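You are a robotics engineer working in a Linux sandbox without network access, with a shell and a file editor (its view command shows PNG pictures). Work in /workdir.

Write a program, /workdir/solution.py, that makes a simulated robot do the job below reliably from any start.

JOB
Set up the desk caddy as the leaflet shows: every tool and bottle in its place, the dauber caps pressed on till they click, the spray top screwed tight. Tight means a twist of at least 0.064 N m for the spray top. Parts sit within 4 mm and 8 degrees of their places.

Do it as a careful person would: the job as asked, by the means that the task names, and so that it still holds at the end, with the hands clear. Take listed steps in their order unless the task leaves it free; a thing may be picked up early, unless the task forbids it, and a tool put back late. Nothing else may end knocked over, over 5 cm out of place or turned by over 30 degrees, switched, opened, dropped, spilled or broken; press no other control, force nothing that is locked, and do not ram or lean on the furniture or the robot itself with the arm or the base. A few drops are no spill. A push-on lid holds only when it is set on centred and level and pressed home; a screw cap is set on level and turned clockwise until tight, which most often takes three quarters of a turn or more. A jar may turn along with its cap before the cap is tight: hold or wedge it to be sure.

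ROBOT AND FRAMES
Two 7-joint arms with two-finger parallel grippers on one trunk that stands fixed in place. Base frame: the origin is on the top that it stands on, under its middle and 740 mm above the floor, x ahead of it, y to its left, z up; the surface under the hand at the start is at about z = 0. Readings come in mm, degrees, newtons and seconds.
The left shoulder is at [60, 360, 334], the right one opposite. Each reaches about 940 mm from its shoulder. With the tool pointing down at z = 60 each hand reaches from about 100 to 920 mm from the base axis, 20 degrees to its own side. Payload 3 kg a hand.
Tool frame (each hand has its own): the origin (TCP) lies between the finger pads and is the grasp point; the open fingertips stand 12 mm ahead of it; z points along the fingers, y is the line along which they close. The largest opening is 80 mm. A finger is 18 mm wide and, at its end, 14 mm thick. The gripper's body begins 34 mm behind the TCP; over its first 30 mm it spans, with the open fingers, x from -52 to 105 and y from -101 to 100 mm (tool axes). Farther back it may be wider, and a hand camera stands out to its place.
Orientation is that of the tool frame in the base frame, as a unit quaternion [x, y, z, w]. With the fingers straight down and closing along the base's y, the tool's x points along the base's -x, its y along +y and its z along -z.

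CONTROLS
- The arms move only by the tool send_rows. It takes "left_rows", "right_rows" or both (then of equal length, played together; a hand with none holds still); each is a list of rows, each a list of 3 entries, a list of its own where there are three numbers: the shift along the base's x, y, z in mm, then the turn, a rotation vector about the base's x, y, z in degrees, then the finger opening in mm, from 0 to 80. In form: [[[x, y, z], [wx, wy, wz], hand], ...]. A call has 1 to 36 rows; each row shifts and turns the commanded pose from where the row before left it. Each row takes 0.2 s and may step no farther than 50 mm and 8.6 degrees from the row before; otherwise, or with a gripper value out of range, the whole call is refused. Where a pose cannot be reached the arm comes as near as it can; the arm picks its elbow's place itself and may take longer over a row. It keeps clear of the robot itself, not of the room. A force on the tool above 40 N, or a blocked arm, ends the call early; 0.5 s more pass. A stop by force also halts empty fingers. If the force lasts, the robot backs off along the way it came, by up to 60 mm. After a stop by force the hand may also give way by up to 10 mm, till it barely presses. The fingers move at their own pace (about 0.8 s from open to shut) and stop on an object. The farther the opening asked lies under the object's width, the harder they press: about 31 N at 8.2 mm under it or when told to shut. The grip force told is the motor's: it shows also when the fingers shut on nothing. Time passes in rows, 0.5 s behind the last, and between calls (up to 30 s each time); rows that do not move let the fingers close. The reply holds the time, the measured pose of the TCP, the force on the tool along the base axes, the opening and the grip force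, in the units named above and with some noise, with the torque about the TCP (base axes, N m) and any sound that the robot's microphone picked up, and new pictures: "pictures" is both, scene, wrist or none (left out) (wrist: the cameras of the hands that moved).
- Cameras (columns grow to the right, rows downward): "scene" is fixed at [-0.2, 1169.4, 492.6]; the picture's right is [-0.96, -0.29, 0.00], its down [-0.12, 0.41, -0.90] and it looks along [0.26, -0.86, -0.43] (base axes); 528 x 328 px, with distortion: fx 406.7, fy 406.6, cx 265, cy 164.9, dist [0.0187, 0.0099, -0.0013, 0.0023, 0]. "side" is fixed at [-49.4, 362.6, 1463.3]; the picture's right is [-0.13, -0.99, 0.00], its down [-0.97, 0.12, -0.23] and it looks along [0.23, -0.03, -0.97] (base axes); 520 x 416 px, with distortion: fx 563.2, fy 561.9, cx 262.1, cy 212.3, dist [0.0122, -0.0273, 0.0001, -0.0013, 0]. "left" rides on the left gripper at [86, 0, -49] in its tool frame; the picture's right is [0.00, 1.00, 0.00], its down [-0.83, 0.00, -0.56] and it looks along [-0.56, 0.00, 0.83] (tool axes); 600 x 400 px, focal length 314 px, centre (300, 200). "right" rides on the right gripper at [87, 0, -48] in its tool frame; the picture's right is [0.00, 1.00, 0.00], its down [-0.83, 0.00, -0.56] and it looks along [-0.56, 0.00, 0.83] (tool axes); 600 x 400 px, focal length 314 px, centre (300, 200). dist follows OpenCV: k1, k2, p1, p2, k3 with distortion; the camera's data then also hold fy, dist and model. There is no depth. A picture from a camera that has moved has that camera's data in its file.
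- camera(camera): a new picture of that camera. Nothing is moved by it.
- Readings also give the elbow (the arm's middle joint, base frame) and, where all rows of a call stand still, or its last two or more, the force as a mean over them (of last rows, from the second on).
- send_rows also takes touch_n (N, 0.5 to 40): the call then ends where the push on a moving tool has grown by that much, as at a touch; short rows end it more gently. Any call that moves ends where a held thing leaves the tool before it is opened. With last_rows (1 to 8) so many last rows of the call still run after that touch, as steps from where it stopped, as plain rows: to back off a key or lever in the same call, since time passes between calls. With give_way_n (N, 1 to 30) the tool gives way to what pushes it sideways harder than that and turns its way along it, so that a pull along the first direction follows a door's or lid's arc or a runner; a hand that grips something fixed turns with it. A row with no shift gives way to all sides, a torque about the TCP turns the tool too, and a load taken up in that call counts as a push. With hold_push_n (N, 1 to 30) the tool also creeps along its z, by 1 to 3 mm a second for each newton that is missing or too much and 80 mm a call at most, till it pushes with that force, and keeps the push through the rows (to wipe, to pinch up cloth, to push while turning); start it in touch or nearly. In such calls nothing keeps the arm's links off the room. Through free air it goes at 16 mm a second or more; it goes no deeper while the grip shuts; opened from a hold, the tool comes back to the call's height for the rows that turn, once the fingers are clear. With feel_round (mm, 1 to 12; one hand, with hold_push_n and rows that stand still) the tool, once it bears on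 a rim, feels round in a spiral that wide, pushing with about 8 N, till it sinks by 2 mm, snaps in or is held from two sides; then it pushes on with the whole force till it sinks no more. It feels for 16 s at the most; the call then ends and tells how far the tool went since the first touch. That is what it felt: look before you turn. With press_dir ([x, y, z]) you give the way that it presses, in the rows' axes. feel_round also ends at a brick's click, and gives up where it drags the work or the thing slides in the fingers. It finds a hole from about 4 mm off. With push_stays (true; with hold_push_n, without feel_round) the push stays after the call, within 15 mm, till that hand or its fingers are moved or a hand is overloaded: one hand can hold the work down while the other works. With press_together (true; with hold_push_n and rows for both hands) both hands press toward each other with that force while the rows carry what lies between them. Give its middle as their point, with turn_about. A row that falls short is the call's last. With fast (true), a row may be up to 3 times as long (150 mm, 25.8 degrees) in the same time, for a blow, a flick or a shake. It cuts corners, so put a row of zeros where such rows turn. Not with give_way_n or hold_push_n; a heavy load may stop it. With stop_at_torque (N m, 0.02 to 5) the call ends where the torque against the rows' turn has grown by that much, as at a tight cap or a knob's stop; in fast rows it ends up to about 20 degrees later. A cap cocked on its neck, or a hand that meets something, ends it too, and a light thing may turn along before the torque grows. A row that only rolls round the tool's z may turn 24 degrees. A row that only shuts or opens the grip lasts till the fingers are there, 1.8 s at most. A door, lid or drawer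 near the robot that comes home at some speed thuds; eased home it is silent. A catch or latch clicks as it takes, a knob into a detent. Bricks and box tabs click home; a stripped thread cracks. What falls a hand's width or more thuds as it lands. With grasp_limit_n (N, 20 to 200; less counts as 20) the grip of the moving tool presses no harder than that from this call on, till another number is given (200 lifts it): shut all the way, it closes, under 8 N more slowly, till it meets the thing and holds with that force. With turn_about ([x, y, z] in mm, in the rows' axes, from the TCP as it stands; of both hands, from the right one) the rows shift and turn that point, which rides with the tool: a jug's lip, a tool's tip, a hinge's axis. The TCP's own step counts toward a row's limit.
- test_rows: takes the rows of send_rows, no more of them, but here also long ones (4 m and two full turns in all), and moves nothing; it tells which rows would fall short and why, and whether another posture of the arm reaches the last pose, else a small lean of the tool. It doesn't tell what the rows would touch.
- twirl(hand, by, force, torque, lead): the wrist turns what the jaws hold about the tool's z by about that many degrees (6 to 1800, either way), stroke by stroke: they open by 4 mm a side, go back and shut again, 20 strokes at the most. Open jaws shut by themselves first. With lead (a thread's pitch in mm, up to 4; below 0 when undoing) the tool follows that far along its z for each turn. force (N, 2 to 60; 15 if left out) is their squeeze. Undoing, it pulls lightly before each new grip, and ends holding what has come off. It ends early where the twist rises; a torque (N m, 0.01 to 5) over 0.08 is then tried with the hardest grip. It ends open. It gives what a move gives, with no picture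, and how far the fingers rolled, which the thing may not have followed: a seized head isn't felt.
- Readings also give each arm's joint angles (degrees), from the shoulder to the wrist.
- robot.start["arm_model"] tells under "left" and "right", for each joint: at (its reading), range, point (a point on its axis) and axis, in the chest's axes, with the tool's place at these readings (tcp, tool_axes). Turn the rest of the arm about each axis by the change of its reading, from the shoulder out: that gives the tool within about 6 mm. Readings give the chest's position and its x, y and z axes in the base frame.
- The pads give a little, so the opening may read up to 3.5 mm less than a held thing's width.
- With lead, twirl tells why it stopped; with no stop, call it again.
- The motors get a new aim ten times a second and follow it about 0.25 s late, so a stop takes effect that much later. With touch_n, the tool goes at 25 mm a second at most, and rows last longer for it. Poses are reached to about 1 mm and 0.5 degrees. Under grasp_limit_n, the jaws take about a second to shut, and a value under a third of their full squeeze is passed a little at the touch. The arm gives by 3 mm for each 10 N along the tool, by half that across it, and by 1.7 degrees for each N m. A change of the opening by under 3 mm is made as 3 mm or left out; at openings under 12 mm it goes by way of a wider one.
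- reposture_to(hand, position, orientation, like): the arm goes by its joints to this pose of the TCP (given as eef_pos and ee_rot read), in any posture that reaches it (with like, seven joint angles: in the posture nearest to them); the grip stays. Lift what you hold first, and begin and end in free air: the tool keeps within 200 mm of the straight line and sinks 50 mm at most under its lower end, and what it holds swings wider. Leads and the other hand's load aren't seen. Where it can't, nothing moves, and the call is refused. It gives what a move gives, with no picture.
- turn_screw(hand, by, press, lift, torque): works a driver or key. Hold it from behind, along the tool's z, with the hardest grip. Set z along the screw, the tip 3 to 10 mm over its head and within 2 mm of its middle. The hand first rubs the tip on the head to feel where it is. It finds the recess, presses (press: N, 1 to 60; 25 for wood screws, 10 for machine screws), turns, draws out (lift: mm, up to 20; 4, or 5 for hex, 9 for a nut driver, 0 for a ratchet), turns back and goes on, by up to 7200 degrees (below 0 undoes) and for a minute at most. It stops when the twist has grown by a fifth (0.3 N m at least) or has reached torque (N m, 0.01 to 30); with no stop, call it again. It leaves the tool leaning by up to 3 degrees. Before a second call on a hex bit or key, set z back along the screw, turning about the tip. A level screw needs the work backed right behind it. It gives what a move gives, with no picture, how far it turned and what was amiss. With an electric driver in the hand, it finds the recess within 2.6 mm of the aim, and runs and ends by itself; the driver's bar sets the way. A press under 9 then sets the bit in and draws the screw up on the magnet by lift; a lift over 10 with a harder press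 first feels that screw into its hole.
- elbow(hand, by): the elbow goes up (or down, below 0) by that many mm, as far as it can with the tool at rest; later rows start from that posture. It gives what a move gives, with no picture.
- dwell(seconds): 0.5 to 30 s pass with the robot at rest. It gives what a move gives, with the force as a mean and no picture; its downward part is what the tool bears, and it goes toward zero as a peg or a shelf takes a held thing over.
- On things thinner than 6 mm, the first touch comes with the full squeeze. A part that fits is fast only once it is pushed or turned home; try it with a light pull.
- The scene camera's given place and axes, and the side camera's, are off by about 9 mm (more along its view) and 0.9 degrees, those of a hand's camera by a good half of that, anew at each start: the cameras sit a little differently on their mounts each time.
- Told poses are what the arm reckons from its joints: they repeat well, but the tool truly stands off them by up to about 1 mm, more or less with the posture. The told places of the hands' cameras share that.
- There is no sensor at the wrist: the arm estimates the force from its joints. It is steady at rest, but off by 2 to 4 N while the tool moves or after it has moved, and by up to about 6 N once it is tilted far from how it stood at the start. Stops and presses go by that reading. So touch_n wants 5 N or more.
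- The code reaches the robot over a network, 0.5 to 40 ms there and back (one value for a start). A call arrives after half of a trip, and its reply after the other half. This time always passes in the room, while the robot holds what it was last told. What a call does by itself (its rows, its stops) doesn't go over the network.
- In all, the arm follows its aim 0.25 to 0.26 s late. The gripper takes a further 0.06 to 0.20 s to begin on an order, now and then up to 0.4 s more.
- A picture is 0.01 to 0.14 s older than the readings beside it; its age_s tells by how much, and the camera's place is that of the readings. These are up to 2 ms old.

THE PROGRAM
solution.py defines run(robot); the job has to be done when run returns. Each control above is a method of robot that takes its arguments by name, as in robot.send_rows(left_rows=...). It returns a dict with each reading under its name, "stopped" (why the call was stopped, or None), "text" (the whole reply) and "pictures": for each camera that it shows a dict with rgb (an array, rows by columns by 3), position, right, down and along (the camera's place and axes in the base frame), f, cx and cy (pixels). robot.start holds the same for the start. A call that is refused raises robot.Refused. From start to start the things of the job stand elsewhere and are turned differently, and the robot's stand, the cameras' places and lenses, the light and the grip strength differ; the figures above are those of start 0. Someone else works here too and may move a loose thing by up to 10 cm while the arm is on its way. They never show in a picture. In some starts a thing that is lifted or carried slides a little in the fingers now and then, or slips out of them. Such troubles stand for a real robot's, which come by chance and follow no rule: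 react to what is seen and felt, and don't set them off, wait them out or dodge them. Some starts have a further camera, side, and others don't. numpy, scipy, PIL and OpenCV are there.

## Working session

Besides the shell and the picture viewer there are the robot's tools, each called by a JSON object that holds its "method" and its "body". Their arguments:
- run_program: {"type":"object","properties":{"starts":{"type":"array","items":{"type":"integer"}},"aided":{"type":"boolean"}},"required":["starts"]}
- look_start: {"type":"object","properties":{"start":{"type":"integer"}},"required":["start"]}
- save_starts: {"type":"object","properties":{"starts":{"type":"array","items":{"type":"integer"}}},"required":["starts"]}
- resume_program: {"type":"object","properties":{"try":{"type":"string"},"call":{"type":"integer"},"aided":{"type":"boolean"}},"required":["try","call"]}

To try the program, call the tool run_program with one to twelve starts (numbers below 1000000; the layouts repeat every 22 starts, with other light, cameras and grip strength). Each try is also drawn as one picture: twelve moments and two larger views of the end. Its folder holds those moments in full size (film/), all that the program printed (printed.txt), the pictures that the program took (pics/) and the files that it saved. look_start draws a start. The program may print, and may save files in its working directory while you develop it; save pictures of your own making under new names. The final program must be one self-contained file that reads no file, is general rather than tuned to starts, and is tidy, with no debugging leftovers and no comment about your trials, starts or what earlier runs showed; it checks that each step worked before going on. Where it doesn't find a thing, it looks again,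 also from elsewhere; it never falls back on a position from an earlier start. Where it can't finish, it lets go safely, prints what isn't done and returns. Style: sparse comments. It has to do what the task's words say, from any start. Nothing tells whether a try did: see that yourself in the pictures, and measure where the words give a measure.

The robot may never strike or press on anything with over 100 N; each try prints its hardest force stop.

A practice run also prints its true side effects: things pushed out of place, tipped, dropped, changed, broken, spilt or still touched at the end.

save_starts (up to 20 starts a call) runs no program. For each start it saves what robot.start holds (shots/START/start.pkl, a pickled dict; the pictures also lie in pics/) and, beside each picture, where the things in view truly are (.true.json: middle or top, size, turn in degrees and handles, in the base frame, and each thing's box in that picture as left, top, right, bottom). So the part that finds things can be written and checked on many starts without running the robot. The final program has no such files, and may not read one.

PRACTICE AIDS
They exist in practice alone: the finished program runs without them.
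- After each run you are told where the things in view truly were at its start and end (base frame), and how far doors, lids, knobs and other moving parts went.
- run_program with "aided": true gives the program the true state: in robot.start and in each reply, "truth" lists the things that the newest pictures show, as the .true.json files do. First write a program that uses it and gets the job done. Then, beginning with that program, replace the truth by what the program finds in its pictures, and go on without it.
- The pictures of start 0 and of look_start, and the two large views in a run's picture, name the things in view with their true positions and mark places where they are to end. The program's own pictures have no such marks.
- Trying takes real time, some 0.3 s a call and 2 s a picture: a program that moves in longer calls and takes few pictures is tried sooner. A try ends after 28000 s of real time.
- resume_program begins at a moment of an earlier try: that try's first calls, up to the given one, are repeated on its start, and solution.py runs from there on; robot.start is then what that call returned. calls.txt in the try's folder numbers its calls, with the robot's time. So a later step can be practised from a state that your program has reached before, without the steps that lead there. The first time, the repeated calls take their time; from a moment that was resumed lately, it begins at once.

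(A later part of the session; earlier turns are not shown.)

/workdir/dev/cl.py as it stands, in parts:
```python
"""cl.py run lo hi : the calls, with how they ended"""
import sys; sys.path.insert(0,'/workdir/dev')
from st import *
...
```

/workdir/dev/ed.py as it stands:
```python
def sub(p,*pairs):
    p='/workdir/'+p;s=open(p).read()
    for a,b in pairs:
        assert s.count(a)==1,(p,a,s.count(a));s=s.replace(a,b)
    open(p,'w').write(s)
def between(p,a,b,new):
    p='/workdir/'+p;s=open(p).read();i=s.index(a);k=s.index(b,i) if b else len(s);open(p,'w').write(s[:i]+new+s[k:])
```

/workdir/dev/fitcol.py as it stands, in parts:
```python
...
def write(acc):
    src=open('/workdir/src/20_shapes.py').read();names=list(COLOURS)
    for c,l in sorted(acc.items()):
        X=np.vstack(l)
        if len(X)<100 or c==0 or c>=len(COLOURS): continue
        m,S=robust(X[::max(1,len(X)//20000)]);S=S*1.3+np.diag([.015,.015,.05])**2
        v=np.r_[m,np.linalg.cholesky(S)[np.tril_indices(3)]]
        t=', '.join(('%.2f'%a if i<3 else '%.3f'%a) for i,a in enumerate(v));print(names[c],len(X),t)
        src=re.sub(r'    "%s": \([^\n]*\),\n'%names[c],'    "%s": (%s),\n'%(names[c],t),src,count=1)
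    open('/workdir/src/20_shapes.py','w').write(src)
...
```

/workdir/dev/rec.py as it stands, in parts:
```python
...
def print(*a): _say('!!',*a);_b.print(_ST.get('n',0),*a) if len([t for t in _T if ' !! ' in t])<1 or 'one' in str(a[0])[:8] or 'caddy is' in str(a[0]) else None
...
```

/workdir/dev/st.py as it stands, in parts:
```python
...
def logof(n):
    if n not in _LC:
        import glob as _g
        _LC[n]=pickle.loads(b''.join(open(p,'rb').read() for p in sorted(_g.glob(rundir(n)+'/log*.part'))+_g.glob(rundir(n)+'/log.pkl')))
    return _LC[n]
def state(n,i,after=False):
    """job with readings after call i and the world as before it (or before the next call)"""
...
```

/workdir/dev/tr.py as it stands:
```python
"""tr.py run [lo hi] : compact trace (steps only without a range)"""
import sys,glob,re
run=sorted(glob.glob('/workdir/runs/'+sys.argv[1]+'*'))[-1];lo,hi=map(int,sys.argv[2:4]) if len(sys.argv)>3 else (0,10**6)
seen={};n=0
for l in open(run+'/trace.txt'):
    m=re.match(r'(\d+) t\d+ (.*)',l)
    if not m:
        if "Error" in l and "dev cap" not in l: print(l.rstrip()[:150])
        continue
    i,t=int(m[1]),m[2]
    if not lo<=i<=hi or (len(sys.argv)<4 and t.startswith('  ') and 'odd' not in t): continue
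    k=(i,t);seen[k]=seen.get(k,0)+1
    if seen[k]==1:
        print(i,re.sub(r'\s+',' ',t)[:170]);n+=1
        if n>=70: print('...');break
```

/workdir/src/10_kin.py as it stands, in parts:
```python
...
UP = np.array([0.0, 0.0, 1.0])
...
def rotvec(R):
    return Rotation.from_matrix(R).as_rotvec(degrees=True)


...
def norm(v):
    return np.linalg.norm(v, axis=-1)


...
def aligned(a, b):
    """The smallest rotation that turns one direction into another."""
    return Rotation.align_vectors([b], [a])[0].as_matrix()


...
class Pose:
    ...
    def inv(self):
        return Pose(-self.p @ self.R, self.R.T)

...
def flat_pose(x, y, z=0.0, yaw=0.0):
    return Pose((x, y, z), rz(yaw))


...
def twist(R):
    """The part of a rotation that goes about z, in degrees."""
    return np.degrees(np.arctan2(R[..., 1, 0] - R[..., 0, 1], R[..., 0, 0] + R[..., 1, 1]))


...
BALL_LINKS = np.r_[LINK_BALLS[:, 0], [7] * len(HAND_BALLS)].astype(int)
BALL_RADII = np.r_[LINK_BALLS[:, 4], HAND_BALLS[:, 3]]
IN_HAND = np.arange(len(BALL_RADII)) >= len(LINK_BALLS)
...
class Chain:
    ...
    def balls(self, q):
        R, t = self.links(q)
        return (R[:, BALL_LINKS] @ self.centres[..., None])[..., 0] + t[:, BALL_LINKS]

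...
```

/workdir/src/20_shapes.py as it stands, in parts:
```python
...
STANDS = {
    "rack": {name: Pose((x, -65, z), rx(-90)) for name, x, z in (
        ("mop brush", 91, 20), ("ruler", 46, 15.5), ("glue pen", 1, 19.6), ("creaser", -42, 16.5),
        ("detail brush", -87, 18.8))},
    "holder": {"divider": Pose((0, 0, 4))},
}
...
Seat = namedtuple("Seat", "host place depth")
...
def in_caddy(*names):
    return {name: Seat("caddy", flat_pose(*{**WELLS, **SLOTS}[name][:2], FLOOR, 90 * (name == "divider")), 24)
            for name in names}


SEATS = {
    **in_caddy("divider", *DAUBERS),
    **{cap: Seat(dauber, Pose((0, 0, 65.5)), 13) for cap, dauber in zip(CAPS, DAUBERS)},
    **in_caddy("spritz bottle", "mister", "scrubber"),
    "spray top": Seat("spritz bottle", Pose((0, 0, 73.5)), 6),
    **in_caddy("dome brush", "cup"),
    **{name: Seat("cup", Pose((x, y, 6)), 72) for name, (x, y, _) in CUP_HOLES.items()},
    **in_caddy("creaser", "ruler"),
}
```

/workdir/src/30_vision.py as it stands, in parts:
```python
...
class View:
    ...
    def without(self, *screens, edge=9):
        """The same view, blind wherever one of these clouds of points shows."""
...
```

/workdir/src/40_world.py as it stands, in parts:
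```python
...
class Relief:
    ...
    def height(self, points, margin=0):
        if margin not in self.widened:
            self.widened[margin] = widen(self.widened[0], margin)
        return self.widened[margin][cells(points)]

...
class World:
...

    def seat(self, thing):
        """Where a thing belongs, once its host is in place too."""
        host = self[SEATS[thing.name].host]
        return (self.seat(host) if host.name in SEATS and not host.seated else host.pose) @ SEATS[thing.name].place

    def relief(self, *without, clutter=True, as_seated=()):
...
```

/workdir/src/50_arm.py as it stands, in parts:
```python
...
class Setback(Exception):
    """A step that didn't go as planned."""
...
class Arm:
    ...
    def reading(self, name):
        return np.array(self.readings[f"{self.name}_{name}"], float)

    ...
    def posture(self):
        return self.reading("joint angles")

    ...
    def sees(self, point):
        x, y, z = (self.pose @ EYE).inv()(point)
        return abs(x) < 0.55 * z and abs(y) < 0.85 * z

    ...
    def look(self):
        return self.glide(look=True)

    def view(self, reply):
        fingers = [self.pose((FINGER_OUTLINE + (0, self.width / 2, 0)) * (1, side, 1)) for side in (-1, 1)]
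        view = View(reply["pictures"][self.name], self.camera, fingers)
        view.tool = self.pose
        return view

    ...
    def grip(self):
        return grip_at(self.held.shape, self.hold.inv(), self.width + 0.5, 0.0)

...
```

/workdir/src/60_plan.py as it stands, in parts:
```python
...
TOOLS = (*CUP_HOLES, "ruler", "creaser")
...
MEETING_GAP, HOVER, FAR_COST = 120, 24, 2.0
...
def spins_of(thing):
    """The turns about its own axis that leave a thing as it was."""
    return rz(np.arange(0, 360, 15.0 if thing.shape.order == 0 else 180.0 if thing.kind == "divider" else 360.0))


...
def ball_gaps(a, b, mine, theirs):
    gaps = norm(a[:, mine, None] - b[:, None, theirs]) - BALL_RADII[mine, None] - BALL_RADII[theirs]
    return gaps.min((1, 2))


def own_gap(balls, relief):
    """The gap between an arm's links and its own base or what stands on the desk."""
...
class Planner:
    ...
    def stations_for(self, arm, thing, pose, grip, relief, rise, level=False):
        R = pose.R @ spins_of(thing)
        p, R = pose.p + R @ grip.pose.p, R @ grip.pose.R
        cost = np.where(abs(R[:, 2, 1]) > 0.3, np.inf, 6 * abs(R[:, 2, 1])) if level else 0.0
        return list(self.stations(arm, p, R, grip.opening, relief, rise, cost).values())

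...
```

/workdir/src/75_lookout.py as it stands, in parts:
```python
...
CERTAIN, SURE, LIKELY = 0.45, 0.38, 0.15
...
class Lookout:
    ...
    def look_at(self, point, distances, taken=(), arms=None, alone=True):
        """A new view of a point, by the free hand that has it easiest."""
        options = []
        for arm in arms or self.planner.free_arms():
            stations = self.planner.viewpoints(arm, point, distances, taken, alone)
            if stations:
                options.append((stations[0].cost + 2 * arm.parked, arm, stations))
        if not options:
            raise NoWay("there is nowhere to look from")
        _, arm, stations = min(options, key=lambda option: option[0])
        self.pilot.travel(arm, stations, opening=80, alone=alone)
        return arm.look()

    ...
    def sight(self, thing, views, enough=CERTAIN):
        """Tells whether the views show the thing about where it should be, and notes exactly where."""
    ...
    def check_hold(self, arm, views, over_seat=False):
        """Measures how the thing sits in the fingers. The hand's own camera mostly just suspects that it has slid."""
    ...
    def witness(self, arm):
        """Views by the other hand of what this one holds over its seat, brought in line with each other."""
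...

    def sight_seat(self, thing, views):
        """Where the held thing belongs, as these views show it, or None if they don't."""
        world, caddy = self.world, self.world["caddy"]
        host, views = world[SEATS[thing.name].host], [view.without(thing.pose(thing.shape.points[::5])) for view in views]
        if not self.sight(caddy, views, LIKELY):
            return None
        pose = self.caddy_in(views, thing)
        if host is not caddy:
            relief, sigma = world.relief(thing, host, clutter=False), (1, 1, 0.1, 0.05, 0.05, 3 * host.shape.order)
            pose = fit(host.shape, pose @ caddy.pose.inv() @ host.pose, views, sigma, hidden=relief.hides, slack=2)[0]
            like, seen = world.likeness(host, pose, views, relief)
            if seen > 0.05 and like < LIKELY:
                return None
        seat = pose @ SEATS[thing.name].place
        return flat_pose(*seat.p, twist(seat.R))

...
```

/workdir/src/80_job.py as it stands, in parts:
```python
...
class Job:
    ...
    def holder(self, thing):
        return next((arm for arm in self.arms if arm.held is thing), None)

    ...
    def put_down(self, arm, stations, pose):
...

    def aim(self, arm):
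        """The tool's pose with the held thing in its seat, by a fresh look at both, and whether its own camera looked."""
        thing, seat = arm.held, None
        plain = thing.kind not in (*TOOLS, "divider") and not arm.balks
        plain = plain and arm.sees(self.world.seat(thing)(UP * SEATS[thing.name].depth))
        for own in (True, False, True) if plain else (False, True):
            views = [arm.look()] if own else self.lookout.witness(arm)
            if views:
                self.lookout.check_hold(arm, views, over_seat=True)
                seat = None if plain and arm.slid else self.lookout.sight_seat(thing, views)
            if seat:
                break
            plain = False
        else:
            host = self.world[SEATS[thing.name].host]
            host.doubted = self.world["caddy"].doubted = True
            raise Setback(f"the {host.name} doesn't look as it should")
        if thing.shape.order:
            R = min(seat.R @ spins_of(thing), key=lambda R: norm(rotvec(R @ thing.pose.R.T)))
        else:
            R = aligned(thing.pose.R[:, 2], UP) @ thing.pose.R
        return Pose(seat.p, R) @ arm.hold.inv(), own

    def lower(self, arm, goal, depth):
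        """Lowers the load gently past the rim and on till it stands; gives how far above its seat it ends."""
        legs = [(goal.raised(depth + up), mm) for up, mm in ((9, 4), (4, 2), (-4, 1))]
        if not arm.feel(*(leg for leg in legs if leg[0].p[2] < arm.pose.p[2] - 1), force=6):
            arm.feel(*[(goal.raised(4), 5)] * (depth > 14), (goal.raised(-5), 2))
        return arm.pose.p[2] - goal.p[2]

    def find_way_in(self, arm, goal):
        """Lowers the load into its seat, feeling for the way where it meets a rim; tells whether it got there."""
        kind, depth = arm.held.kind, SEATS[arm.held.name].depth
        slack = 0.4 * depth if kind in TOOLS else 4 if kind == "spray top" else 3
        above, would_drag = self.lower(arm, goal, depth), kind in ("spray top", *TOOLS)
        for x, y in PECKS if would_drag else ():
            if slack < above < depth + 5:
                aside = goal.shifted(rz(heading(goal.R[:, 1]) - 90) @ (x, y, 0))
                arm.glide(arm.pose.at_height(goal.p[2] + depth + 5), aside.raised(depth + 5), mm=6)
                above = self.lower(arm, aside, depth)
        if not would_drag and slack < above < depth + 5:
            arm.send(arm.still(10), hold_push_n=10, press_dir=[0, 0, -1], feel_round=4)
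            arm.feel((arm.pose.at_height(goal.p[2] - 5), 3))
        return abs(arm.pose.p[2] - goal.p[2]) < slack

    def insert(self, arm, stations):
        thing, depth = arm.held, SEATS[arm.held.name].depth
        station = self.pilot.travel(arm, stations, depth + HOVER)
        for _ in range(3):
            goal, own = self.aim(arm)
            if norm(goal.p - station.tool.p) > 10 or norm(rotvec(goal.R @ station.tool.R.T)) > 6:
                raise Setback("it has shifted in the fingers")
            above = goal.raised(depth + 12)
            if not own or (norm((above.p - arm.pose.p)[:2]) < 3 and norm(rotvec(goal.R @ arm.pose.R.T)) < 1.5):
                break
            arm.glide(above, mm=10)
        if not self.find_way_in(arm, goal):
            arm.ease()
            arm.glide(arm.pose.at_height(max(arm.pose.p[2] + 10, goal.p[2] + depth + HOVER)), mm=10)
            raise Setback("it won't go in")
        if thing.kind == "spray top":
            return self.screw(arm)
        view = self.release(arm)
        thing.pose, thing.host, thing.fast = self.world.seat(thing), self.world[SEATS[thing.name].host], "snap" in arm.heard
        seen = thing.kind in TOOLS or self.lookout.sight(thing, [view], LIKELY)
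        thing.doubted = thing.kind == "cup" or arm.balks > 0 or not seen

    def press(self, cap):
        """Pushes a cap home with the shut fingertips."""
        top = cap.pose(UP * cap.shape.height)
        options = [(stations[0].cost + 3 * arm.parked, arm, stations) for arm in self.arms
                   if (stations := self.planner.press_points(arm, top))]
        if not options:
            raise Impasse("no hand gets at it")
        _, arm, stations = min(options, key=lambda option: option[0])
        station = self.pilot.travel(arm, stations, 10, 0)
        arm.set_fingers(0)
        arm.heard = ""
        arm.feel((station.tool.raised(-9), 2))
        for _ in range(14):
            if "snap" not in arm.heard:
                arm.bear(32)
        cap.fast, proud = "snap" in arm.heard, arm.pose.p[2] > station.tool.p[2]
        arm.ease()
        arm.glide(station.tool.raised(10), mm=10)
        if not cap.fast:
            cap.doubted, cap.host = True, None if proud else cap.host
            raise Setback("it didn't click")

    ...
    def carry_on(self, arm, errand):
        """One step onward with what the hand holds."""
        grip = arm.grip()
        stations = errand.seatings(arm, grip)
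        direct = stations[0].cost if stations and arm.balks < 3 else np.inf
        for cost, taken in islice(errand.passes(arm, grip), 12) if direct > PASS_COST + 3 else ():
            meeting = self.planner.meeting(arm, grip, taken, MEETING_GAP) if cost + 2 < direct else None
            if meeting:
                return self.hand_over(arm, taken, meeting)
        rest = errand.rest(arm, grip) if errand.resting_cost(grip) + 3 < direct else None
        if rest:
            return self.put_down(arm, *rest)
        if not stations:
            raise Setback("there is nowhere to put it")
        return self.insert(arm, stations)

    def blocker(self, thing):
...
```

```bash
cd /workdir && export OMP_NUM_THREADS=1 && python dev/tr.py 044_start410 156 200 | cut -c1-170 | head -60; python dev/tr.py 044_start410 1040 1129 | cut -c1-170 | head -30; cat src/70_pilot.py
```

```text
156  hold [0.1 0. 0. ] [-0. 0. -0.] like 0.96 own w 3.0 
156  sight caddy [-2.4 1.4 0. ] -0.2 0.07
156 !! divider: the caddy doesn't look as it should
156 seek caddy
165  travel right [ 204. -755. 380.] c0.0 q[-69, -24, -1, 137, 0, 68, 1]
171  travel left [374. 328. 176.] c6.5 q[-1, 0, 2, 144, 10, 76, 9]
174  travel left [235. 515. 121.] c9.0 q[-38, 27, -29, 142, 38, 100, -2]
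175  sight caddy [-0.1 -1. 0. ] 0.1 0.05
175  find caddy [302.3 393. 0. ] y-89.1 t0 0.71
175  seek [302.3 393. 0. ] y-89.1 t0
175 !! divider: there is nowhere to put it
175 abandon divider
177  feel True left [ 0.8 -0.3 58.4] F[-1. 0. 2.]
179 take black dauber left s55 b-30 y0 c2.4 at [506. -19.8 0. ] y0.0 t0
184  travel right [ 203. -754. 380.] c0.0 q[-68, -24, -1, 137, -1, 68, 0]
187  travel left [505. -18. 97.] c0.1 q[8, 36, 28, 109, 13, 53, -126]
188  sight black dauber [-0.2 0.1 0. ] 0.0 0.55
190  feel False left [-0.4 0.2 -0.1] F[-0. 2. 1.]
192  hold [ 1. 0.7 -0.1] [-0.4 -0.4 0.2] like 0.71 own w 33.6 
192 insert black dauber left s55 b-30 y-150 c0.8
194  travel left [344. 379. 109.] c0.8 q[-16, -2, 18, 159, -16, 51, -193]
195  hold [-0.2 0.1 0.5] [-0.1 0.1 0. ] like 0.66 own w 33.6 suspect [ 4.6 1. -2.5]
1043  travel right [ 205. -754. 379.] c0.0 q[-68, -24, -1, 136, -1, 68, 0]
1048  travel left [242. 444. 188.] c4.9 q[-50, -38, 38, 170, 12, 70, -30]
1051  travel right [381. 270. 282.] c3.3 q[22, 36, 48, 91, -14, 56, -56]
1054  travel right [200. 205. 212.] c6.8 q[16, 17, 58, 137, 2, 10, -35]
1056  odd {'right hand out of reach, approached as far as the arm can': 'row 17 (row 17: the arm would meet the other arm; short by 8.0 mm and 0.0 degrees)'}
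1057  odd {'right hand out of reach, approached as far as the arm can': 'row 18 (row 18: joint 2, 4 at its end (1 is at the shoulder); short by 20.0 mm and 3.0 degrees)'}
1057  hold [-1.2 0.6 0.6] [ 0.1 0.4 -0.3] like 0.45 wit2 w 22.0 
1057  sight caddy [ 1.3 -0.6 0. ] -0.2 0.85
1057  aim [ 1.7 -0. -47.5] [ 0.1 -0.1 -0.4] False
1058  feel False left [-0.3 0. 0.1] F[-1. 1. -1.]
1059  feel True left [-0. 0.9 3.4] F[-0. 1. -2.]
1061 inspect 
1068  travel right [ 203. -754. 381.] c0.0 q[-68, -24, -2, 136, -1, 68, 0]
1070  travel left [358. 377. 226.] c0.3 q[-51, -17, 55, 146, -1, 81, -23]
1073  travel left [306. 206. 120.] c3.7 q[-1, 51, 48, 121, -35, 122, 18]
1076  travel left [451. 424. 166.] c3.3 q[-91, 57, 88, 133, -51, 89, -148]
1077 seek divider
1083  travel left [204. 755. 380.] c0.0 q[-69, -24, -1, 136, 0, 68, 1]
1085  travel right [ 195. -795. 186.] c0.5 q[-73, 10, -8, 128, 26, 68, 31]
1088  travel right [ -9. -756. 129.] c2.7 q[-107, 33, -18, 126, 59, 103, 14]
1089  find divider [ 205.4 -756.1 0. ] y-70.3 t0 0.61
1089  find divider [ 176.9 -752.1 1.5] y98.6 t90 0.11
1089  find divider None 0.00
1089  seek [ 205.4 -756.1 0. ] y-70.3 t0
1089 !! divider: no hand gets at it
1089 inspect 
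1101  travel right [332. 345. 229.] c0.3 q[47, 37, 22, 92, 34, 38, 97]
1104  travel right [346. 215. 147.] c3.7 q[4, 48, 52, 118, 95, 38, 20]
1112  travel right [ 204. -754. 380.] c0.0 q[-68, -24, -1, 136, -1, 68, 1]
1114  travel left [368. 559. 140.] c3.0 q[-58, 32, 11, 117, 21, 102, 17]
# ---------------------------------------------------------------- getting about

Route = namedtuple("Route", "cost station rise swings sink")
# the room that a way by the joints keeps: to a joint's end, the arm's base, the other arm and the things
AMPLE = np.array([6.0, 20, 50, 24])


class Router:
    """Finds ways for one arm from where it is."""

    def __init__(self, planner, arm, opening):
        self.planner, self.arm, self.beside = planner, arm, planner.other(arm).posture
        self.relief, self.cloud = planner.world.relief(arm.held), arm.cloud(opening)[::2]
        self.kit = planner.world.kit_relief(arm.held)
        self.rises = self.perches(arm.pose, arm.posture)

    def low_routes(self, stations, hover):
        """Ways by rows, no higher than need be."""
        arm, cloud, relief = self.arm, self.cloud, self.relief
        start, share = arm.pose, np.linspace(0, 1, 13)
        routes, paths = [], []
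        for station in stations:
            goal = station.tool
            short = twist(goal.R @ start.R.T)
            for sweep in (short, short - 360 * np.sign(short)):
                if abs(sweep) > 300:
                    continue
                R = rz(sweep * share) @ rotmat(share[:, None] * rotvec(rz(-sweep) @ goal.R @ start.R.T)) @ start.R
                around = cloud @ R.transpose(0, 2, 1)
                for bulge in (0, 90, 200, -90):
                    p = start.p + share[:, None] * (goal.raised(hover).p - start.p)
                    p[:, 0] += bulge * np.sin(np.pi * share)
                    swept = around + p[:, None]
                    kit = self.kit.height(swept, 24)
                    needs = [((np.maximum(relief.height(swept, margin), kit) - around[..., 2]).max() + 22, price)
                             for margin, price in ((24, 0), (8, 2), (4, 5))]
                    price, cruise = min((price + need / 60, need) for need, price in needs)
                    if cruise < 480:
                        p[:, 2] = np.maximum(p[:, 2], cruise)
                        cost = station.cost - station.strain + price + abs(sweep) / 150 + abs(bulge) / 120
                        across = [Pose(*pose) for pose in zip(p, R)]
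                        routes.append(Route(cost, station, [across[0], *across, across[-1], goal.raised(hover)], (), ()))
                        paths.append([start.towards(across[0], 0.5), *across,
                                      *(across[-1].towards(goal, s) for s in (0.35, 0.7, 1))])
        if not routes:
            return []
        q, strain = np.tile(arm.posture, (len(routes), 1)), []
        for poses in zip(*paths):
            q, ok = arm.chain.solve(q, np.array([a.p for a in poses]), np.array([a.R for a in poses]), 4)
            strain.append(self.planner.strain(arm, q, relief, self.beside) + np.where(ok, 0, np.inf))
        strain = 0.7 * strain[-1] + 0.3 * np.max(strain, 0)
        return [route._replace(cost=route.cost + s) for route, s in zip(routes, strain) if np.isfinite(s)]

    def leeway(self, q):
        """The room that each posture leaves, as in AMPLE."""
        chain, hand, k = self.arm.chain, np.full(len(q), -np.inf), np.arange(len(q))
        (p, R), balls = chain.tool(q), chain.balls(q)
        points = self.cloud @ R.transpose(0, 2, 1).astype(np.float32) + p[:, None].astype(np.float32)
        for margin in (24, 14, 8, 4, 0):
            k = k[hand[k] < margin]
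            above = (points[k, :, 2] - self.relief.height(points[k], margin)).min(1)
            hand[k] = np.maximum(hand[k], np.minimum(margin, 0.6 * above))
        gaps = own_gap(balls, self.relief), self.planner.gap_between(self.arm, balls, self.beside)
        return np.minimum(AMPLE, np.c_[(chain.slack(q), *gaps, hand)])

    def perches(self, pose, posture):
        """The poses and postures straight above this one that leave the hand most room."""
        tools, q = [pose], posture[None]
        for z in np.arange(pose.p[2] + 25, 430, 25):
            higher, ok = self.arm.chain.solve(q[-1:], pose.at_height(z).p[None], pose.R[None], 4)
            if not ok[0]:
                break
            tools, q = [*tools, pose.at_height(z)], np.vstack([q, higher])
        room = self.leeway(q)
        reached = np.logical_and.accumulate((room > np.minimum(room[0], AMPLE * 0.6) - 1)[:, :3].all(1))
        best = np.flatnonzero(reached & (room[:, 3] >= room[reached, 3].max()))
        return [(tools[k], q[k]) for k in best[::-2] if all(apart(q[k], bad) > 60 for bad in self.arm.refused) or k == 0]

    def passage(self, ends):
        """A test of straight ways by the joints. Near the ends it puts up with as little room as these have."""
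        least, up = self.leeway(ends) - AMPLE / 20, self.arm.pose.R[2]
        level = min(0.6, (self.arm.chain.tool(ends)[1][:, 2] @ up).min() - 0.3) if self.arm.held else -2
        refused = np.reshape(self.arm.refused, (-1, 7))

        def free(q):
            far = apart(q[:, None], ends)
            need = np.minimum(AMPLE, (least + AMPLE * np.maximum(0, far - 40)[..., None] / 400).min(1))
            shunned = (apart(q[:, None], refused) < np.minimum(far.min(1, keepdims=True), 250)).any(1)
            return (self.leeway(q) >= need).all(1) & (self.arm.chain.tool(q)[1][:, 2] @ up > level) & ~shunned

        def clear(a, b):
            a, b = np.broadcast_arrays(a, b)
            ok, pieces = free(b), 2
            while (k := np.flatnonzero(ok & (apart(a, b) > 10 * pieces))).size:
                shares = np.arange(1, pieces, 2)[:, None, None] / pieces
                ok[k] = free((a[k] + shares * (b - a)[k]).reshape(-1, 7)).reshape(-1, len(k)).all(0)
                pieces *= 2
            return ok

        return clear

    def search(self, starts, goals, clear):
        """Grows ways at random from both ends till two of them meet; gives the postures on it, or None."""
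        chain, trees = self.arm.chain, [[[q] for q in ends] for ends in (starts, goals)]
        for side in (0, 1) * 25:
            tips, others = (np.array([way[-1] for way in trees[k]]) for k in (side, 1 - side))
            u = DICE.random((3, 90, 1))
            aims = starts[0] + (1.4 * u[0] - 0.2) * (goals[0] - starts[0])
            raised = aims * (1, 0, 0, 0, 0, 0, 1) + (0, -20, 0, 135, 0, 65, 0) + np.outer(aims[:, 2], (0.7, 0, 0, 0, 0, 0, 0))
            aims += np.sqrt(u[1]) * (raised - aims) + DICE.normal(0, 25, aims.shape)
            k = apart(aims[:, None], tips).argmin(1)
            k[::2] = DICE.integers(len(tips), size=45)
            aims[::2] = tips[k[::2]] + DICE.normal(0, 40, (45, 7))
            aims = np.clip(aims, chain.low + (8, 8, 8, 30, 8, 8, 8), chain.high - 8) - tips[k]
            new = tips[k] + aims * np.minimum(1, 30 * 40 ** u[2] / apart(aims, 0)[:, None])
            ways = [[*trees[side][i], q] for i, q, ok in zip(k, new, clear(tips[k], new)) if ok]
            if ways:
                new = np.array([way[-1] for way in ways])
                k = (apart(new[:, None], others) * DICE.uniform(1, 1.5, (len(new), len(others)))).argmin(1)
                whole = [way + trees[1 - side][i][::-1] for way, i, ok in zip(ways, k, clear(new, others[k])) if ok]
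                if whole:
                    return np.array(min(whole, key=lambda way: apart(np.diff(way, axis=0), 0).sum()))[::1 - 2 * side]
                trees[side] += ways
        return None

    def hops(self, a, b):
        """The way by the joints from a to b, cut at (pose, posture) into pieces that keep near a straight line.

        Where the arm is cramped they are short, so that the robot doesn't choose a way of its own."""
        chain, q = self.arm.chain, np.linspace(a, b, 9)
        (p, R), balls = chain.tool(q), chain.balls(q)
        straight = norm(p - np.linspace(p[0], p[-1], 9)).max() < 170 and p[:, 2].min() > p[[0, -1], 2].min() - 30
        cramped = (chain.slack(q).min() < 12 or ball_gaps(balls, balls, BALL_LINKS >= 5, BALL_LINKS <= 2).min() < 80
                   or self.planner.gap_between(self.arm, balls, self.beside).min() < 90)
        if straight and not (cramped and apart(a, b) > 260):
            return [(Pose(p[-1], R[-1]), b)]
        return self.hops(a, q[4]) + self.hops(q[4], b)

    def high_route(self, station, hover, searching):
        """A way by the joints, above everything, which ends in the station's own posture."""
        above = station.tool.raised(hover)
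        q = self.arm.chain.solve(station.posture[None], above.p[None], above.R[None], 5)[0][0]
        sinks = self.perches(above, q)
        if not self.rises or not sinks:
            return None
        starts, goals = (np.array([q for _, q in perches]) for perches in (self.rises, sinks))
        clear = self.passage(np.vstack([starts, goals]))
        height = 150 if self.arm.held else 250
        pairs = sorted(product(self.rises, sinks), key=lambda pair: sum(abs(tool.p[2] - height) for tool, _ in pair))
        pairs = np.array([(a, b) for (_, a), (_, b) in pairs])
        way = next(iter(pairs[clear(pairs[:, 0], pairs[:, 1])]), None)
        way = self.search(starts, goals, clear) if way is None and searching else way
        if way is None:
            return None
        rise, stops, turns = self.rises[apart(starts, way[0]).argmin()][0], [], 0
        while len(way) > 1:
            skip = 1 + np.flatnonzero(clear(way[:1], way[1:])).max(initial=0)
            stops, way, turns = stops + self.hops(way[0], way[skip]), way[skip:], turns + 1.3
        return Route(station.cost + (10 if self.arm.held else 4) + turns, station, [rise], stops, [above])

    def routes(self, stations, hover, by_rows, by_joints):
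        now = self.arm.pose.R
        near = sorted(stations, key=lambda s: s.cost + norm(rotvec(s.tool.R @ now.T)) / 120)
        routes = self.low_routes(near[:by_rows * (5 if by_joints else 30)], hover)
        for station in stations[:3 * by_joints]:
            if station.cost + 5 < min((route.cost for route in routes), default=np.inf):
                routes += filter(None, [self.high_route(station, hover, not routes)])
        return sorted(routes, key=lambda route: route.cost)


class Pilot:
    def __init__(self, planner):
        self.planner = planner

    def park(self, arm, far=False):
        berth = arm.far_berth if far else arm.berth
        if abs(arm.posture - berth.posture).max() > 15:
            self.travel(arm, [berth], alone=False, by_rows=False)

    def make_way(self, arm, stations):
        """Parks the other arm, and this one first if that is needed for it."""
        other = self.planner.other(arm)
        balls = arm.chain.balls(np.array([arm.posture, *(station.posture for station in stations[:2])]))
        near, far = (self.planner.crowding(arm, balls, berth.posture) for berth in (other.berth, other.far_berth))
        for order in ([], [arm]):
            with suppress(NoWay):
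                for first in order:
                    self.park(first)
                return self.park(other, far=(near > far + FAR_COST).any())

    def travel(self, arm, stations, hover=0.0, opening=None, alone=True, by_rows=True):
        """Takes the hand to hover over the best of these stations that it finds a way to, and gives that station."""
        if alone and stations:
            self.make_way(arm, stations)
        arm.refused.clear()
        for ways in ((by_rows, True), (True, False), (False, True), (True, False), (False, True), (True, True)):
            routes = Router(self.planner, arm, opening).routes(stations, hover, *ways)[:6]
            route = next((route for route in routes
                          if arm.can_glide(*route.rise, *([] if route.swings else [route.station.tool]))), None)
            failed = [route.station] if route else stations[:3 * ways[1]]
            if route:
                arm.glide(*route.rise, opening=opening)
                if not route.swings:
                    return route.station
                if not all(arm.swing(*stop, piecemeal=True) for stop in route.swings):
                    continue
                if arm.can_glide(*route.sink, route.station.tool):
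                    arm.glide(*route.sink, opening=opening)
                    return route.station
            self.planner.barred += [(arm, station.tool) for station in failed]
            stations = [s for s in stations if not any(alike(s.tool.p, s.tool.R, bad.tool) for bad in failed)] or stations
        self.planner.barred.append((arm, stations[0].tool))
        raise NoWay(f"the {arm.name} hand finds no way there")
```

```bash
cd /workdir && export OMP_NUM_THREADS=1 && cat > /tmp/e4.py <<'EOF'
import sys; sys.path.insert(0,'/workdir/dev')
from ed import *
sub('src/20_shapes.py',
('''    **in_caddy("creaser", "ruler"),
}''','''    **in_caddy("creaser", "ruler"),
}
HOLDER_SEAT = Seat("holder", STANDS["holder"]["divider"], 16)'''))
sub('src/40_world.py',
('''    def seat(self, thing):
        """Where a thing belongs, once its host is in place too."""
        host = self[SEATS[thing.name].host]
        return (self.seat(host) if host.name in SEATS and not host.seated else host.pose) @ SEATS[thing.name].place
''','''    def seat(self, thing, seat=None):
        """Where a thing sits in its own or another seat, once the host is in place too."""
        seat = seat or SEATS[thing.name]
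        host = self[seat.host]
        return (self.seat(host) if host.name in SEATS and not host.seated else host.pose) @ seat.place
'''))
sub('src/75_lookout.py',
('''    def sight_seat(self, thing, views):
        """Where the held thing belongs, as these views show it, or None if they don't."""
        world, caddy = self.world, self.world["caddy"]
        host, views = world[SEATS[thing.name].host], [view.without(thing.pose(thing.shape.points[::5])) for view in views]
''','''    def sight_seat(self, thing, seat, views):
        """Where the held thing would sit in this seat, as the views show it, or None if they don't."""
        world, caddy = self.world, self.world["caddy"]
        host, views = world[seat.host], [view.without(thing.pose(thing.shape.points[::5])) for view in views]
        if host.name in STANDS:
            return host.pose @ seat.place if self.sight(host, views, LIKELY) else None
'''),
('''        seat = pose @ SEATS[thing.name].place
        return flat_pose(*seat.p, twist(seat.R))''','''        pose = pose @ seat.place
        return flat_pose(*pose.p, twist(pose.R))'''))
between('src/80_job.py','    def aim(self, arm):','    def lower(self','''    def aim(self, arm, seat):
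        """The tool's pose with the held thing in the seat, by a fresh look at both, and whether its own camera looked."""
        thing, place = arm.held, None
        plain = thing.kind not in (*TOOLS, "divider") and not arm.balks
        plain = plain and arm.sees(self.world.seat(thing, seat)(UP * seat.depth))
        for own in (True, False, True) if plain else (False, True):
            views = [arm.look()] if own else self.lookout.witness(arm)
            if views:
                self.lookout.check_hold(arm, views, over_seat=True)
                place = None if plain and arm.slid else self.lookout.sight_seat(thing, seat, views)
            if place:
                break
            plain = False
        else:
            self.world[seat.host].doubted = self.world["caddy"].doubted = True
            raise Setback(f"the {seat.host} doesn't look as it should")
        if thing.shape.order:
            R = min(place.R @ spins_of(thing), key=lambda R: norm(rotvec(R @ thing.pose.R.T)))
        else:
            R = aligned(thing.pose.R[:, 2], UP) @ thing.pose.R
        return Pose(place.p, R) @ arm.hold.inv(), own

''')
sub('src/80_job.py',
('''    def find_way_in(self, arm, goal):''','''    def find_way_in(self, arm, goal, depth):'''),
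('''        kind, depth = arm.held.kind, SEATS[arm.held.name].depth
        slack''','''        kind = arm.held.kind
        slack'''),
('''    def insert(self, arm, stations):
        thing, depth = arm.held, SEATS[arm.held.name].depth
''','''    def insert(self, arm, stations, seat):
        thing, depth = arm.held, seat.depth
'''),
('self.aim(arm)\n','self.aim(arm, seat)\n'),
('self.find_way_in(arm, goal):','self.find_way_in(arm, goal, depth):'),
('''thing.fast = self.world.seat(thing), self.world[SEATS[thing.name].host], "snap" in arm.heard''','''thing.fast = self.world.seat(thing, seat), self.world[seat.host], "snap" in arm.heard'''),
('''    def press(self, cap):''','''    def put_back(self, arm):
        """Returns the divider, which can't be taken up from the bare desk, to its holder."""
        divider, stations = arm.held, []
        if self.world["holder"].pose is not None:
            pose, relief = self.world.seat(divider, HOLDER_SEAT), self.world.relief(divider)
            stations = self.planner.stations_for(arm, divider, pose, arm.grip(), relief, HOLDER_SEAT.depth + HOVER)
        if not stations:
            raise Setback("there is nowhere to put it")
        self.insert(arm, stations, HOLDER_SEAT)

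    def press(self, cap):'''),
('''        if not stations:
            raise Setback("there is nowhere to put it")
        return self.insert(arm, stations)
''','''        if stations:
            return self.insert(arm, stations, SEATS[arm.held.name])
        if arm.held.kind == "divider":
            return self.put_back(arm)
        raise Setback("there is nowhere to put it")
'''),
('''                if rest:
                    self.put_down(arm, *rest)
            except''','''                if rest:
                    self.put_down(arm, *rest)
                elif arm.held and arm.held.kind == "divider":
                    self.put_back(arm)
            except'''))
EOF
python /tmp/e4.py; cat dev/hooks.py | cut -c1-220; python dev/tr.py 044_start399 800 860 | cut -c1-170; python dev/cl.py 044_start399 826 838 | cut -c1-250
```

```text
_wrap(Job,'take',lambda s,t,p:f'{t.name} {p.arm.name} {_gd(p.grip.pose)} c{p.cost:.1f} at {_pd(t.pose)}')
_wrap(Job,'insert',lambda s,a,st:f'{a.held.name} {a.name} {_gd(a.hold.inv())} c{st[0].cost:.1f}')
_wrap(Job,'hand_over',lambda s,a,g,st:f'{a.held.name} {a.name} {_gd(a.hold.inv())} -> {_gd(g.pose)}')
_wrap(Job,'put_down',lambda s,a,st,p:f'{a.held.name} {a.name} {_pd(p)}')
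_wrap(Job,'shove',lambda s,t,a,st,sh:f'{t.name} {a.name} {sh.round()}')
_wrap(Job,'abandon',lambda s,a:a.held.name)
_wrap(Job,'press',lambda s,c:c.name)
_wrap(Job,'set_aside',lambda s,c:c.name)
_wrap(Job,'screw',lambda s,a:'',lambda s,r,a:(s.world['spray top'].fast,np.round([np.mean(s.world['spray top'].twists[k:k+8]) for k in range(0,len(s.world['spray top'].twists),8)],2)))
_wrap(Job,'aim',None,lambda s,r,a:f'{(r[0].p-a.pose.p).round(1)} {rotvec(r[0].R@a.pose.R.T).round(1)} {r[1]}')
_wrap(Lookout,'seek',lambda s,t,*a:t.name,lambda s,r,t,*a:_pd(t.pose))
_wrap(Lookout,'inspect',lambda s:'')
_wrap(Lookout,'calibrate',None,lambda s,r,*a:str([np.r_[x.camera.error.p,rotvec(x.camera.error.R)].round(1).tolist() for x in s.arms])+_pd(s.world['caddy'].pose))
_wrap(World,'find',None,lambda s,r,t,*a,**k:f'{t.name} {_pd(r[0])} {r[1]:.2f}')
_sight=Lookout.sight
def _sight2(s,t,v,*a):
    p0=t.pose;pose,sure=s.world.settle(t,t.pose,v,s.world.relief(t,clutter=False))
    _say('  sight',t.name,(pose(t.shape.centre)-p0(t.shape.centre)).round(1),'%.1f'%twist(pose.R@p0.R.T),'%.2f'%sure);return _sight(s,t,v,*a)
Lookout.sight=_sight2
_ch=Lookout.check_hold
def _ch2(s,a,v,*x,**k):
    h0,t0=a.taken[0],a.taken;r=_ch(s,a,v,*x,**k);t=a.held;rel=s.world.relief(t,clutter=False)
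    _say('  hold',(a.taken[1].R.T@(a.hold.p-h0.p)).round(1),rotvec(a.hold.R@h0.R.T).round(1),'like %.2f'%s.world.likeness(t,t.pose,v,rel)[0],'own' if v[0].camera is a.camera else 'wit%d'%len(v),'w',a.width,'SLID'*(a.take
Lookout.check_hold=_ch2
_wrap(Arm,'feel',None,lambda s,r,*l,**k:f'{r} left {(s.pose.p-l[-1][0].p).round(1)} F{s.reading("contact_force").round()}')
_wrap(Arm,'bear',None,lambda s,r,*l,**k:f'{s.pose.p.round(1)} F{s.reading("contact_force").round()} Tz{s.reading("wrist_torque")[2]}')
_wrap(Pilot,'travel',None,lambda s,r,a,*l,**k:f'{a.name} {a.pose.p.round()} c{r.cost:.1f} q{a.posture.round().astype(int).tolist()}')
_wrap(Lookout,'audit',None,lambda s,r,v:[t.name for t in s.world.things.values() if t.doubted])
810  hold [ 2.2 0.2 -0.1] [-0.1 -0.2 0.3] like 0.83 wit2 w 17.2 
810  sight caddy [ 0.2 -0.2 0. ] -0.1 0.69
810  aim [ -0.3 -0.1 -50.2] [0.1 0.3 0.2] False
811  feel False left [-0.2 0.4 0.3] F[1. 2. 1.]
812  feel True left [-0.1 0.3 6.1] F[1. 1. 2.]
814 take ruler left s80 b-75 y90 c14.9 at [386.2 515.4 15.5] y165.4 t90
822  travel right [ 203. -754. 380.] c0.0 q[-68, -24, -2, 137, -1, 68, 1]
830  travel left [366. 438. 36.] c3.0 q[26, 22, -14, 161, 77, -10, -168]
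831  sight ruler [ 2.5 -0.6 0. ] 0.1 0.78
833  odd {'the left forearm leant on something, up to 30 N': ''}
833  feel True left [3. 1. 5.2] F[-0. 0. -0.]
833 !! ruler: the left hand met something
834 seek caddy
842  travel left [351. 106. 190.] c6.3 q[36, 4, 10, 134, -12, 75, -13]
845  travel left [424. -18. 182.] c9.8 q[46, 56, 7, 63, -14, 131, -6]
846  sight caddy [-0.2 -0.4 0. ] -0.1 0.85
846  sight rack [ 1.4 -3.2 0. ] 0.5 0.46
846  seek [325.5 143.7 -0. ] y-95.2 t0
846 take ruler left s60 b90 y-90 c14.9 at [389.2 511.3 15.5] y166.0 t90
848  travel left [376. 453. 37.] c2.7 q[-11, 12, -2, 166, 13, 2, 50]
849  sight ruler [-2.6 1. 0. ] -0.3 0.69
851  feel False left [-0.1 -0.1 -0.6] F[1. 1. 1.]
853  hold [0. 0. 0.] [0. 0. 0.] like 0.67 own w 21.1 
853 hand_over ruler left s60 b90 y-90 -> s134 b15 y90
855  travel left [521. 9. 258.] c0.0 q[25, 16, -5, 120, 75, 75, 55]
860  travel right [ 478. -200. 374.] c0.0 q[16, -24, -7, 143, 42, 57, 98]
826 repo l [488.0, 455.0, 181.0] 0 -> [488.0, 455.0, 181.0] z [0.2, -0.18, -0.96] q [-5, -6, -8, 153, 27, 26, -121] w 80.1 F [1, 0, 0] 
827 repo l [460.0, 418.0, 90.0] 0 -> [459.0, 418.0, 90.0] z [0.2, -0.08, -0.98] q [7, 8, -8, 156, 55, 7, -148] w 80.1 F [2, 0, 0] 
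828 repo l [366.0, 438.0, 37.0] 0 -> [366.0, 438.0, 38.0] z [0.07, 0.25, -0.97] q [26, 21, -13, 161, 77, -10, -169] w 80.1 F [0, 2, -1] 
830 send l [-0.0, 0.0, -0.0] 1 -> [366.0, 438.0, 36.0] z [0.07, 0.25, -0.97] q [26, 22, -14, 161, 77, -10, -168] w 32.0 F [1, -1, 2] 
831 send l [0, 0, 0] 2 -> [366.0, 438.0, 36.0] z [0.07, 0.25, -0.97] q [26, 22, -14, 161, 77, -10, -168] w 32.0 F [1, -1, 2] 
833 send l [3.0, -1.0, -20.0] 6 -> [371.0, 438.0, 21.0] z [0.07, 0.26, -0.96] q [8, 25, 2, 160, 69, -18, -162] w 32.0 F [0, 0, 0] stopped in row 6 (left hand): the arm was blocked (forearm on something outside); the commanded pose is now th
834 send l [0.0, 0.0, 20.0] 3 -> [371.0, 438.0, 41.0] z [0.07, 0.26, -0.96] q [38, 22, -25, 160, 81, -6, -170] w 32.0 F [0, 2, 0] 
836 send l [0.0, 0.0, 0.0] 1 -> [371.0, 438.0, 40.0] z [0.07, 0.26, -0.96] q [38, 23, -24, 160, 81, -6, -170] w 32.0 F [-1, 2, 0] 
837 repo l [440.0, 430.0, 76.0] 0 -> [441.0, 430.0, 76.0] z [0.21, 0.14, -0.97] q [25, 13, -20, 160, 54, -6, -156] w 32.0 F [0, 0, -1] 
838 repo l [500.0, 439.0, 137.0] 0 -> [500.0, 440.0, 136.0] z [0.35, 0.08, -0.93] q [21, 5, -22, 157, 38, -4, -151] w 32.0 F [-1, 1, 1] 
```

```bash
cd /workdir && export OMP_NUM_THREADS=1 && sed -i "s/_wrap(Job,'insert',lambda s,a,st:/_wrap(Job,'insert',lambda s,a,st,seat:/; s/_wrap(Job,'aim',None,lambda s,r,a:/_wrap(Job,'aim',None,lambda s,r,a,seat:/" dev/hooks.py && sed -n 95,208p src/10_kin.py && cat > dev/t_f.py <<'EOF'
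from st import *
n='044_start399'
for i in (831,833):
    j=state(n,i);a=j.arms[0];rel=j.world.relief();b=a.chain.balls(a.posture[None])
    print(i,a.posture,a.reading('elbow'),own_gap(b,rel),ball_gaps(b,b,BALL_LINKS>=5,BALL_LINKS<=2))
    for k in np.flatnonzero((BALL_LINKS>=4)&~IN_HAND): print(BALL_LINKS[k],b[0,k].round(),BALL_RADII[k],rel.height(b[0,k],60))
print(logof(n)[833]['text'][:900])
EOF
cd dev; python t_f.py
```

```text
    def tilt(self):
        return np.degrees(np.arccos(np.clip(self.R[2, 2], -1, 1)))


def flat_pose(x, y, z=0.0, yaw=0.0):
    return Pose((x, y, z), rz(yaw))


def tool_axes(yaw, lean=0.0):
    """Fingers down, camera looking towards yaw; a positive lean moves the wrist that way."""
    return rz(yaw) @ ry(lean) @ DOWN


def twist(R):
    """The part of a rotation that goes about z, in degrees."""
    return np.degrees(np.arctan2(R[..., 1, 0] - R[..., 0, 1], R[..., 0, 0] + R[..., 1, 1]))


def steps_between(a, b, mm=45.0, degrees=8.0):
    return max(1, int(np.ceil(max(norm(b.p - a.p) / mm, norm(rotvec(b.R @ a.R.T)) / degrees))))


# ---------------------------------------------------------------- arm model

# link, centre with all joints at zero (from the shoulder), radius
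LINK_BALLS = np.array([
    (0, 0, 0, -304, 80), (0, -85, 0, -290, 85), (0, 0, 0, -260, 80), (0, 0, 0, -216, 77), (1, 0, 0, -140, 56),
    (1, 0, -35, -70, 54), (1, 0, -68, 0, 65), (2, 0, 68, 0, 65), (2, 0, 35, 70, 62), (2, 0, 0, 140, 60),
    (3, 0, 0, 215, 58), (3, 40, 30, 275, 56), (3, 82, 55, 316, 58), (4, 82, -55, 316, 58),
    (4, 35, -30, 365, 56), (4, 0, 0, 420, 58), (5, 0, 0, 475, 56), (5, 0, 50, 535, 42), (5, 0, 80, 590, 34),
    (5, 0, 85, 645, 36), (5, 0, 78, 700, 52), (6, 0, 0, 700, 54), (6, -50, 0, 690, 48), (6, -88, 0, 680, 48),
    (7, -88, 0, 745, 46), (7, -88, 0, 780, 46)], float)
# centre in the tool's frame, radius
HAND_BALLS = np.array([(0, 0, -10, 28), (0, 70, -70, 40), (0, -70, -70, 40), (0, 25, -70, 40), (0, -25, -70, 40),
                       (90, 0, -66, 28), (50, 0, -80, 24), (-35, 0, -64, 24)], float)
BALL_LINKS = np.r_[LINK_BALLS[:, 0], [7] * len(HAND_BALLS)].astype(int)
BALL_RADII = np.r_[LINK_BALLS[:, 4], HAND_BALLS[:, 3]]
IN_HAND = np.arange(len(BALL_RADII)) >= len(LINK_BALLS)
STRETCHED = 28
# first guesses for a posture: the elbow's swivel and the forearm's roll
SEEDS = [(0, 0), (55, -70), (-55, 70), (55, 140), (-55, -140), (90, 0), (-90, 0), (90, -140), (-90, 140)]


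def apart(a, b):
    """About how many mm the hand goes between two postures."""
    return norm((a - b) * (10, 10, 7, 7, 4, 4, 2))


class Chain:
    """Kinematics of one arm; every method takes a batch of postures."""

    def __init__(self, model, chest):
        point, axis = np.array(model["point"], float), unit(np.array(model["axis"], float))
        tcp = np.array(model["tcp"], float)
        for j, angle in enumerate(model["at"]):
            R, c = turn(axis[j], -angle), point[j].copy()
            point[j:], axis[j:], tcp = (point[j:] - c) @ R.T + c, axis[j:] @ R.T, R @ (tcp - c) + c
        self.point, self.axis, self.tcp = point + chest, np.round(axis), tcp + chest
        self.low, self.high = np.array(model["range"], float).T
        self.low[3] = max(self.low[3], STRETCHED)
        self.shoulder = self.point[0]
        self.centres = np.vstack([LINK_BALLS[:, 1:4] + self.shoulder, HAND_BALLS[:, :3] + self.tcp])

    def links(self, q):
        R, t = [np.tile(np.eye(3), (len(q), 1, 1))], [np.zeros((len(q), 3))]
        for j in range(7):
            pivot = R[-1] @ self.point[j] + t[-1]
            R.append(R[-1] @ turn(self.axis[j], q[:, j]))
            t.append(pivot - R[-1] @ self.point[j])
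        return np.stack(R, 1), np.stack(t, 1)

    def tool(self, q):
        R, t = self.links(q)
        return R[:, 7] @ self.tcp + t[:, 7], R[:, 7]

    def balls(self, q):
        R, t = self.links(q)
        return (R[:, BALL_LINKS] @ self.centres[..., None])[..., 0] + t[:, BALL_LINKS]

    def solve(self, q, p, R, rounds):
        """Least-motion steps to the poses, as the robot's own controller makes them."""
        for _ in range(rounds):
            Rs, ts = self.links(q)
            tcp = Rs[:, 7] @ self.tcp + ts[:, 7]
            axes = np.einsum("nkij,kj->nki", Rs[:, :7], self.axis)
            pivots = np.einsum("nkij,kj->nki", Rs[:, :7], self.point) + ts[:, :7]
            J = np.concatenate([np.cross(axes, tcp[:, None] - pivots) / 1000, axes], 2)
            miss = np.c_[(p - tcp) / 1000, np.radians(rotvec(R @ Rs[:, 7].transpose(0, 2, 1)))]
            gain = np.linalg.solve(J.transpose(0, 2, 1) @ J + 2e-4 * np.eye(6), miss[..., None])
            step = np.degrees(J @ gain)[..., 0]
            q = np.clip(q + step / np.maximum(1, abs(step).max(1) / 20)[:, None], self.low, self.high)
        tcp, axes = self.tool(q)
        return q, (norm(p - tcp) < 1.5) & (norm(rotvec(R @ axes.transpose(0, 2, 1))) < 0.7)

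    def postures(self, p, R):
        """Several postures for each pose, shaped (poses, seeds, 7), and which of them reach it."""
        swivel, flip = np.tile(SEEDS, (len(p), 1)).T
        p, R, sense = np.repeat(p, len(SEEDS), 0), np.repeat(R, len(SEEDS), 0), self.axis[0, 2]
        wrist = p - 150 * R[:, :, 2] - self.shoulder
        bearing = np.degrees(np.arctan2(wrist[:, 1], wrist[:, 0]))
        far, flipped = np.clip((norm(wrist) - 300) / 500, 0, 1), flip != 0
        q = np.c_[sense * bearing - 0.8 * swivel, -15 + 70 * far + 25 * flipped, swivel, 160 - 100 * far - 8 * flipped,
                  flip, (35 + 35 * far) * ~flipped, 0 * far]
        roll = sense * twist(self.tool(q)[1].transpose(0, 2, 1) @ R)
        middle = (self.low[6] + self.high[6]) / 2
        q[:, 6] = middle + wrap(roll - middle)
        q, ok = self.solve(q, p, R, 16)
        return q.reshape(-1, len(SEEDS), 7), ok.reshape(-1, len(SEEDS))

    def slack(self, q):
        """Degrees to the nearest joint's end. The elbow folds less far with the forearm rolled to the side."""
        fold = self.high[3] - 9 * np.exp(-((abs(q[..., 4]) - 110) / 40) ** 2) - q[..., 3]
        return np.minimum(np.minimum(q - self.low, self.high - q).min(-1), fold)
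831 [  25.9   21.5  -13.5  161.1   77.4  -10.3 -168.3] [238.9 294.1 598.9] [60.6] [72.6]
4 [228. 241. 594.] 58.0 62.499996
4 [278. 259. 546.] 56.0 136.0
4 [318. 285. 492.] 58.0 144.25
5 [318. 290. 437.] 56.0 84.299995
5 [272. 317. 380.] 42.0 62.999996
5 [244. 335. 327.] 34.0 29.699997
5 [238. 342. 273.] 36.0 29.699997
5 [244. 344. 218.] 52.0 29.699997
6 [314. 311. 213.] 54.0 69.84456
6 [335. 351. 236.] 48.0 29.699995
6 [351. 382. 255.] 48.0 20.0
7 [355. 398. 192.] 46.0 20.0
7 [357. 407. 158.] 46.0 20.0
833 [   8.4   24.6    2.   160.5   68.7  -17.6 -162.1] [264.  327.  586.9] [62.] [74.]
4 [255. 273. 588.] 58.0 62.999996
4 [301. 289. 534.] 56.0 62.999996
4 [335. 312. 476.] 58.0 84.299995
5 [330. 313. 421.] 56.0 84.299995
5 [283. 339. 365.] 42.0 50.199997
5 [252. 355. 313.] 34.0 29.699997
5 [243. 357. 259.] 36.0 0.0
5 [244. 354. 203.] 52.0 29.699997
6 [310. 313. 197.] 54.0 62.999996
6 [336. 351. 220.] 48.0 29.699995
6 [355. 379. 239.] 48.0 20.0
7 [360. 396. 177.] 46.0 20.0
7 [362. 405. 143.] 46.0 20.0
clock: 1371.0
left_eef_pos: [371.4, 438.3, 20.7]
left_ee_rot: [0.782, 0.608, 0.109, -0.08]
left_contact_force: [-0.1, 0.5, -0.3]
left_wrist_torque: [-0.09, -0.05, -0.12]
left_width: 32.0
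left_finger_force: 0.1
left_joint angles: [8.4, 24.6, 2.0, 160.5, 68.7, -17.6, -162.1]
left_elbow: [264.0, 327.0, 586.9]
right_eef_pos: [202.9, -754.7, 379.4]
right_ee_rot: [0.576, 0.818, 0.0, 0.0]
right_contact_force: [1.1, 1.3, 1.0]
right_wrist_torque: [-0.18, -0.03, -0.23]
right_width: 28.1
right_finger_force: 0.1
right_joint angles: [-68.3, -24.3, -1.7, 136.6, -0.7, 67.7, 0.8]
right_elbow: [37.0, -309.9, 656.0]
left joints allow a turn about the tool's z of: [180.0, -300.0]
the left forearm leant on something, up to 30 N
chest position: [-0.1, 0.0, 334.1]
chest axes: [[1.0, 0.0, 0.0], [0.0, 1.0, 0.0], [0.0, 0.0, 1.0]]
stops so far: 1
stopped in row 6 (left hand): the arm was blocked (forearm on somet
```

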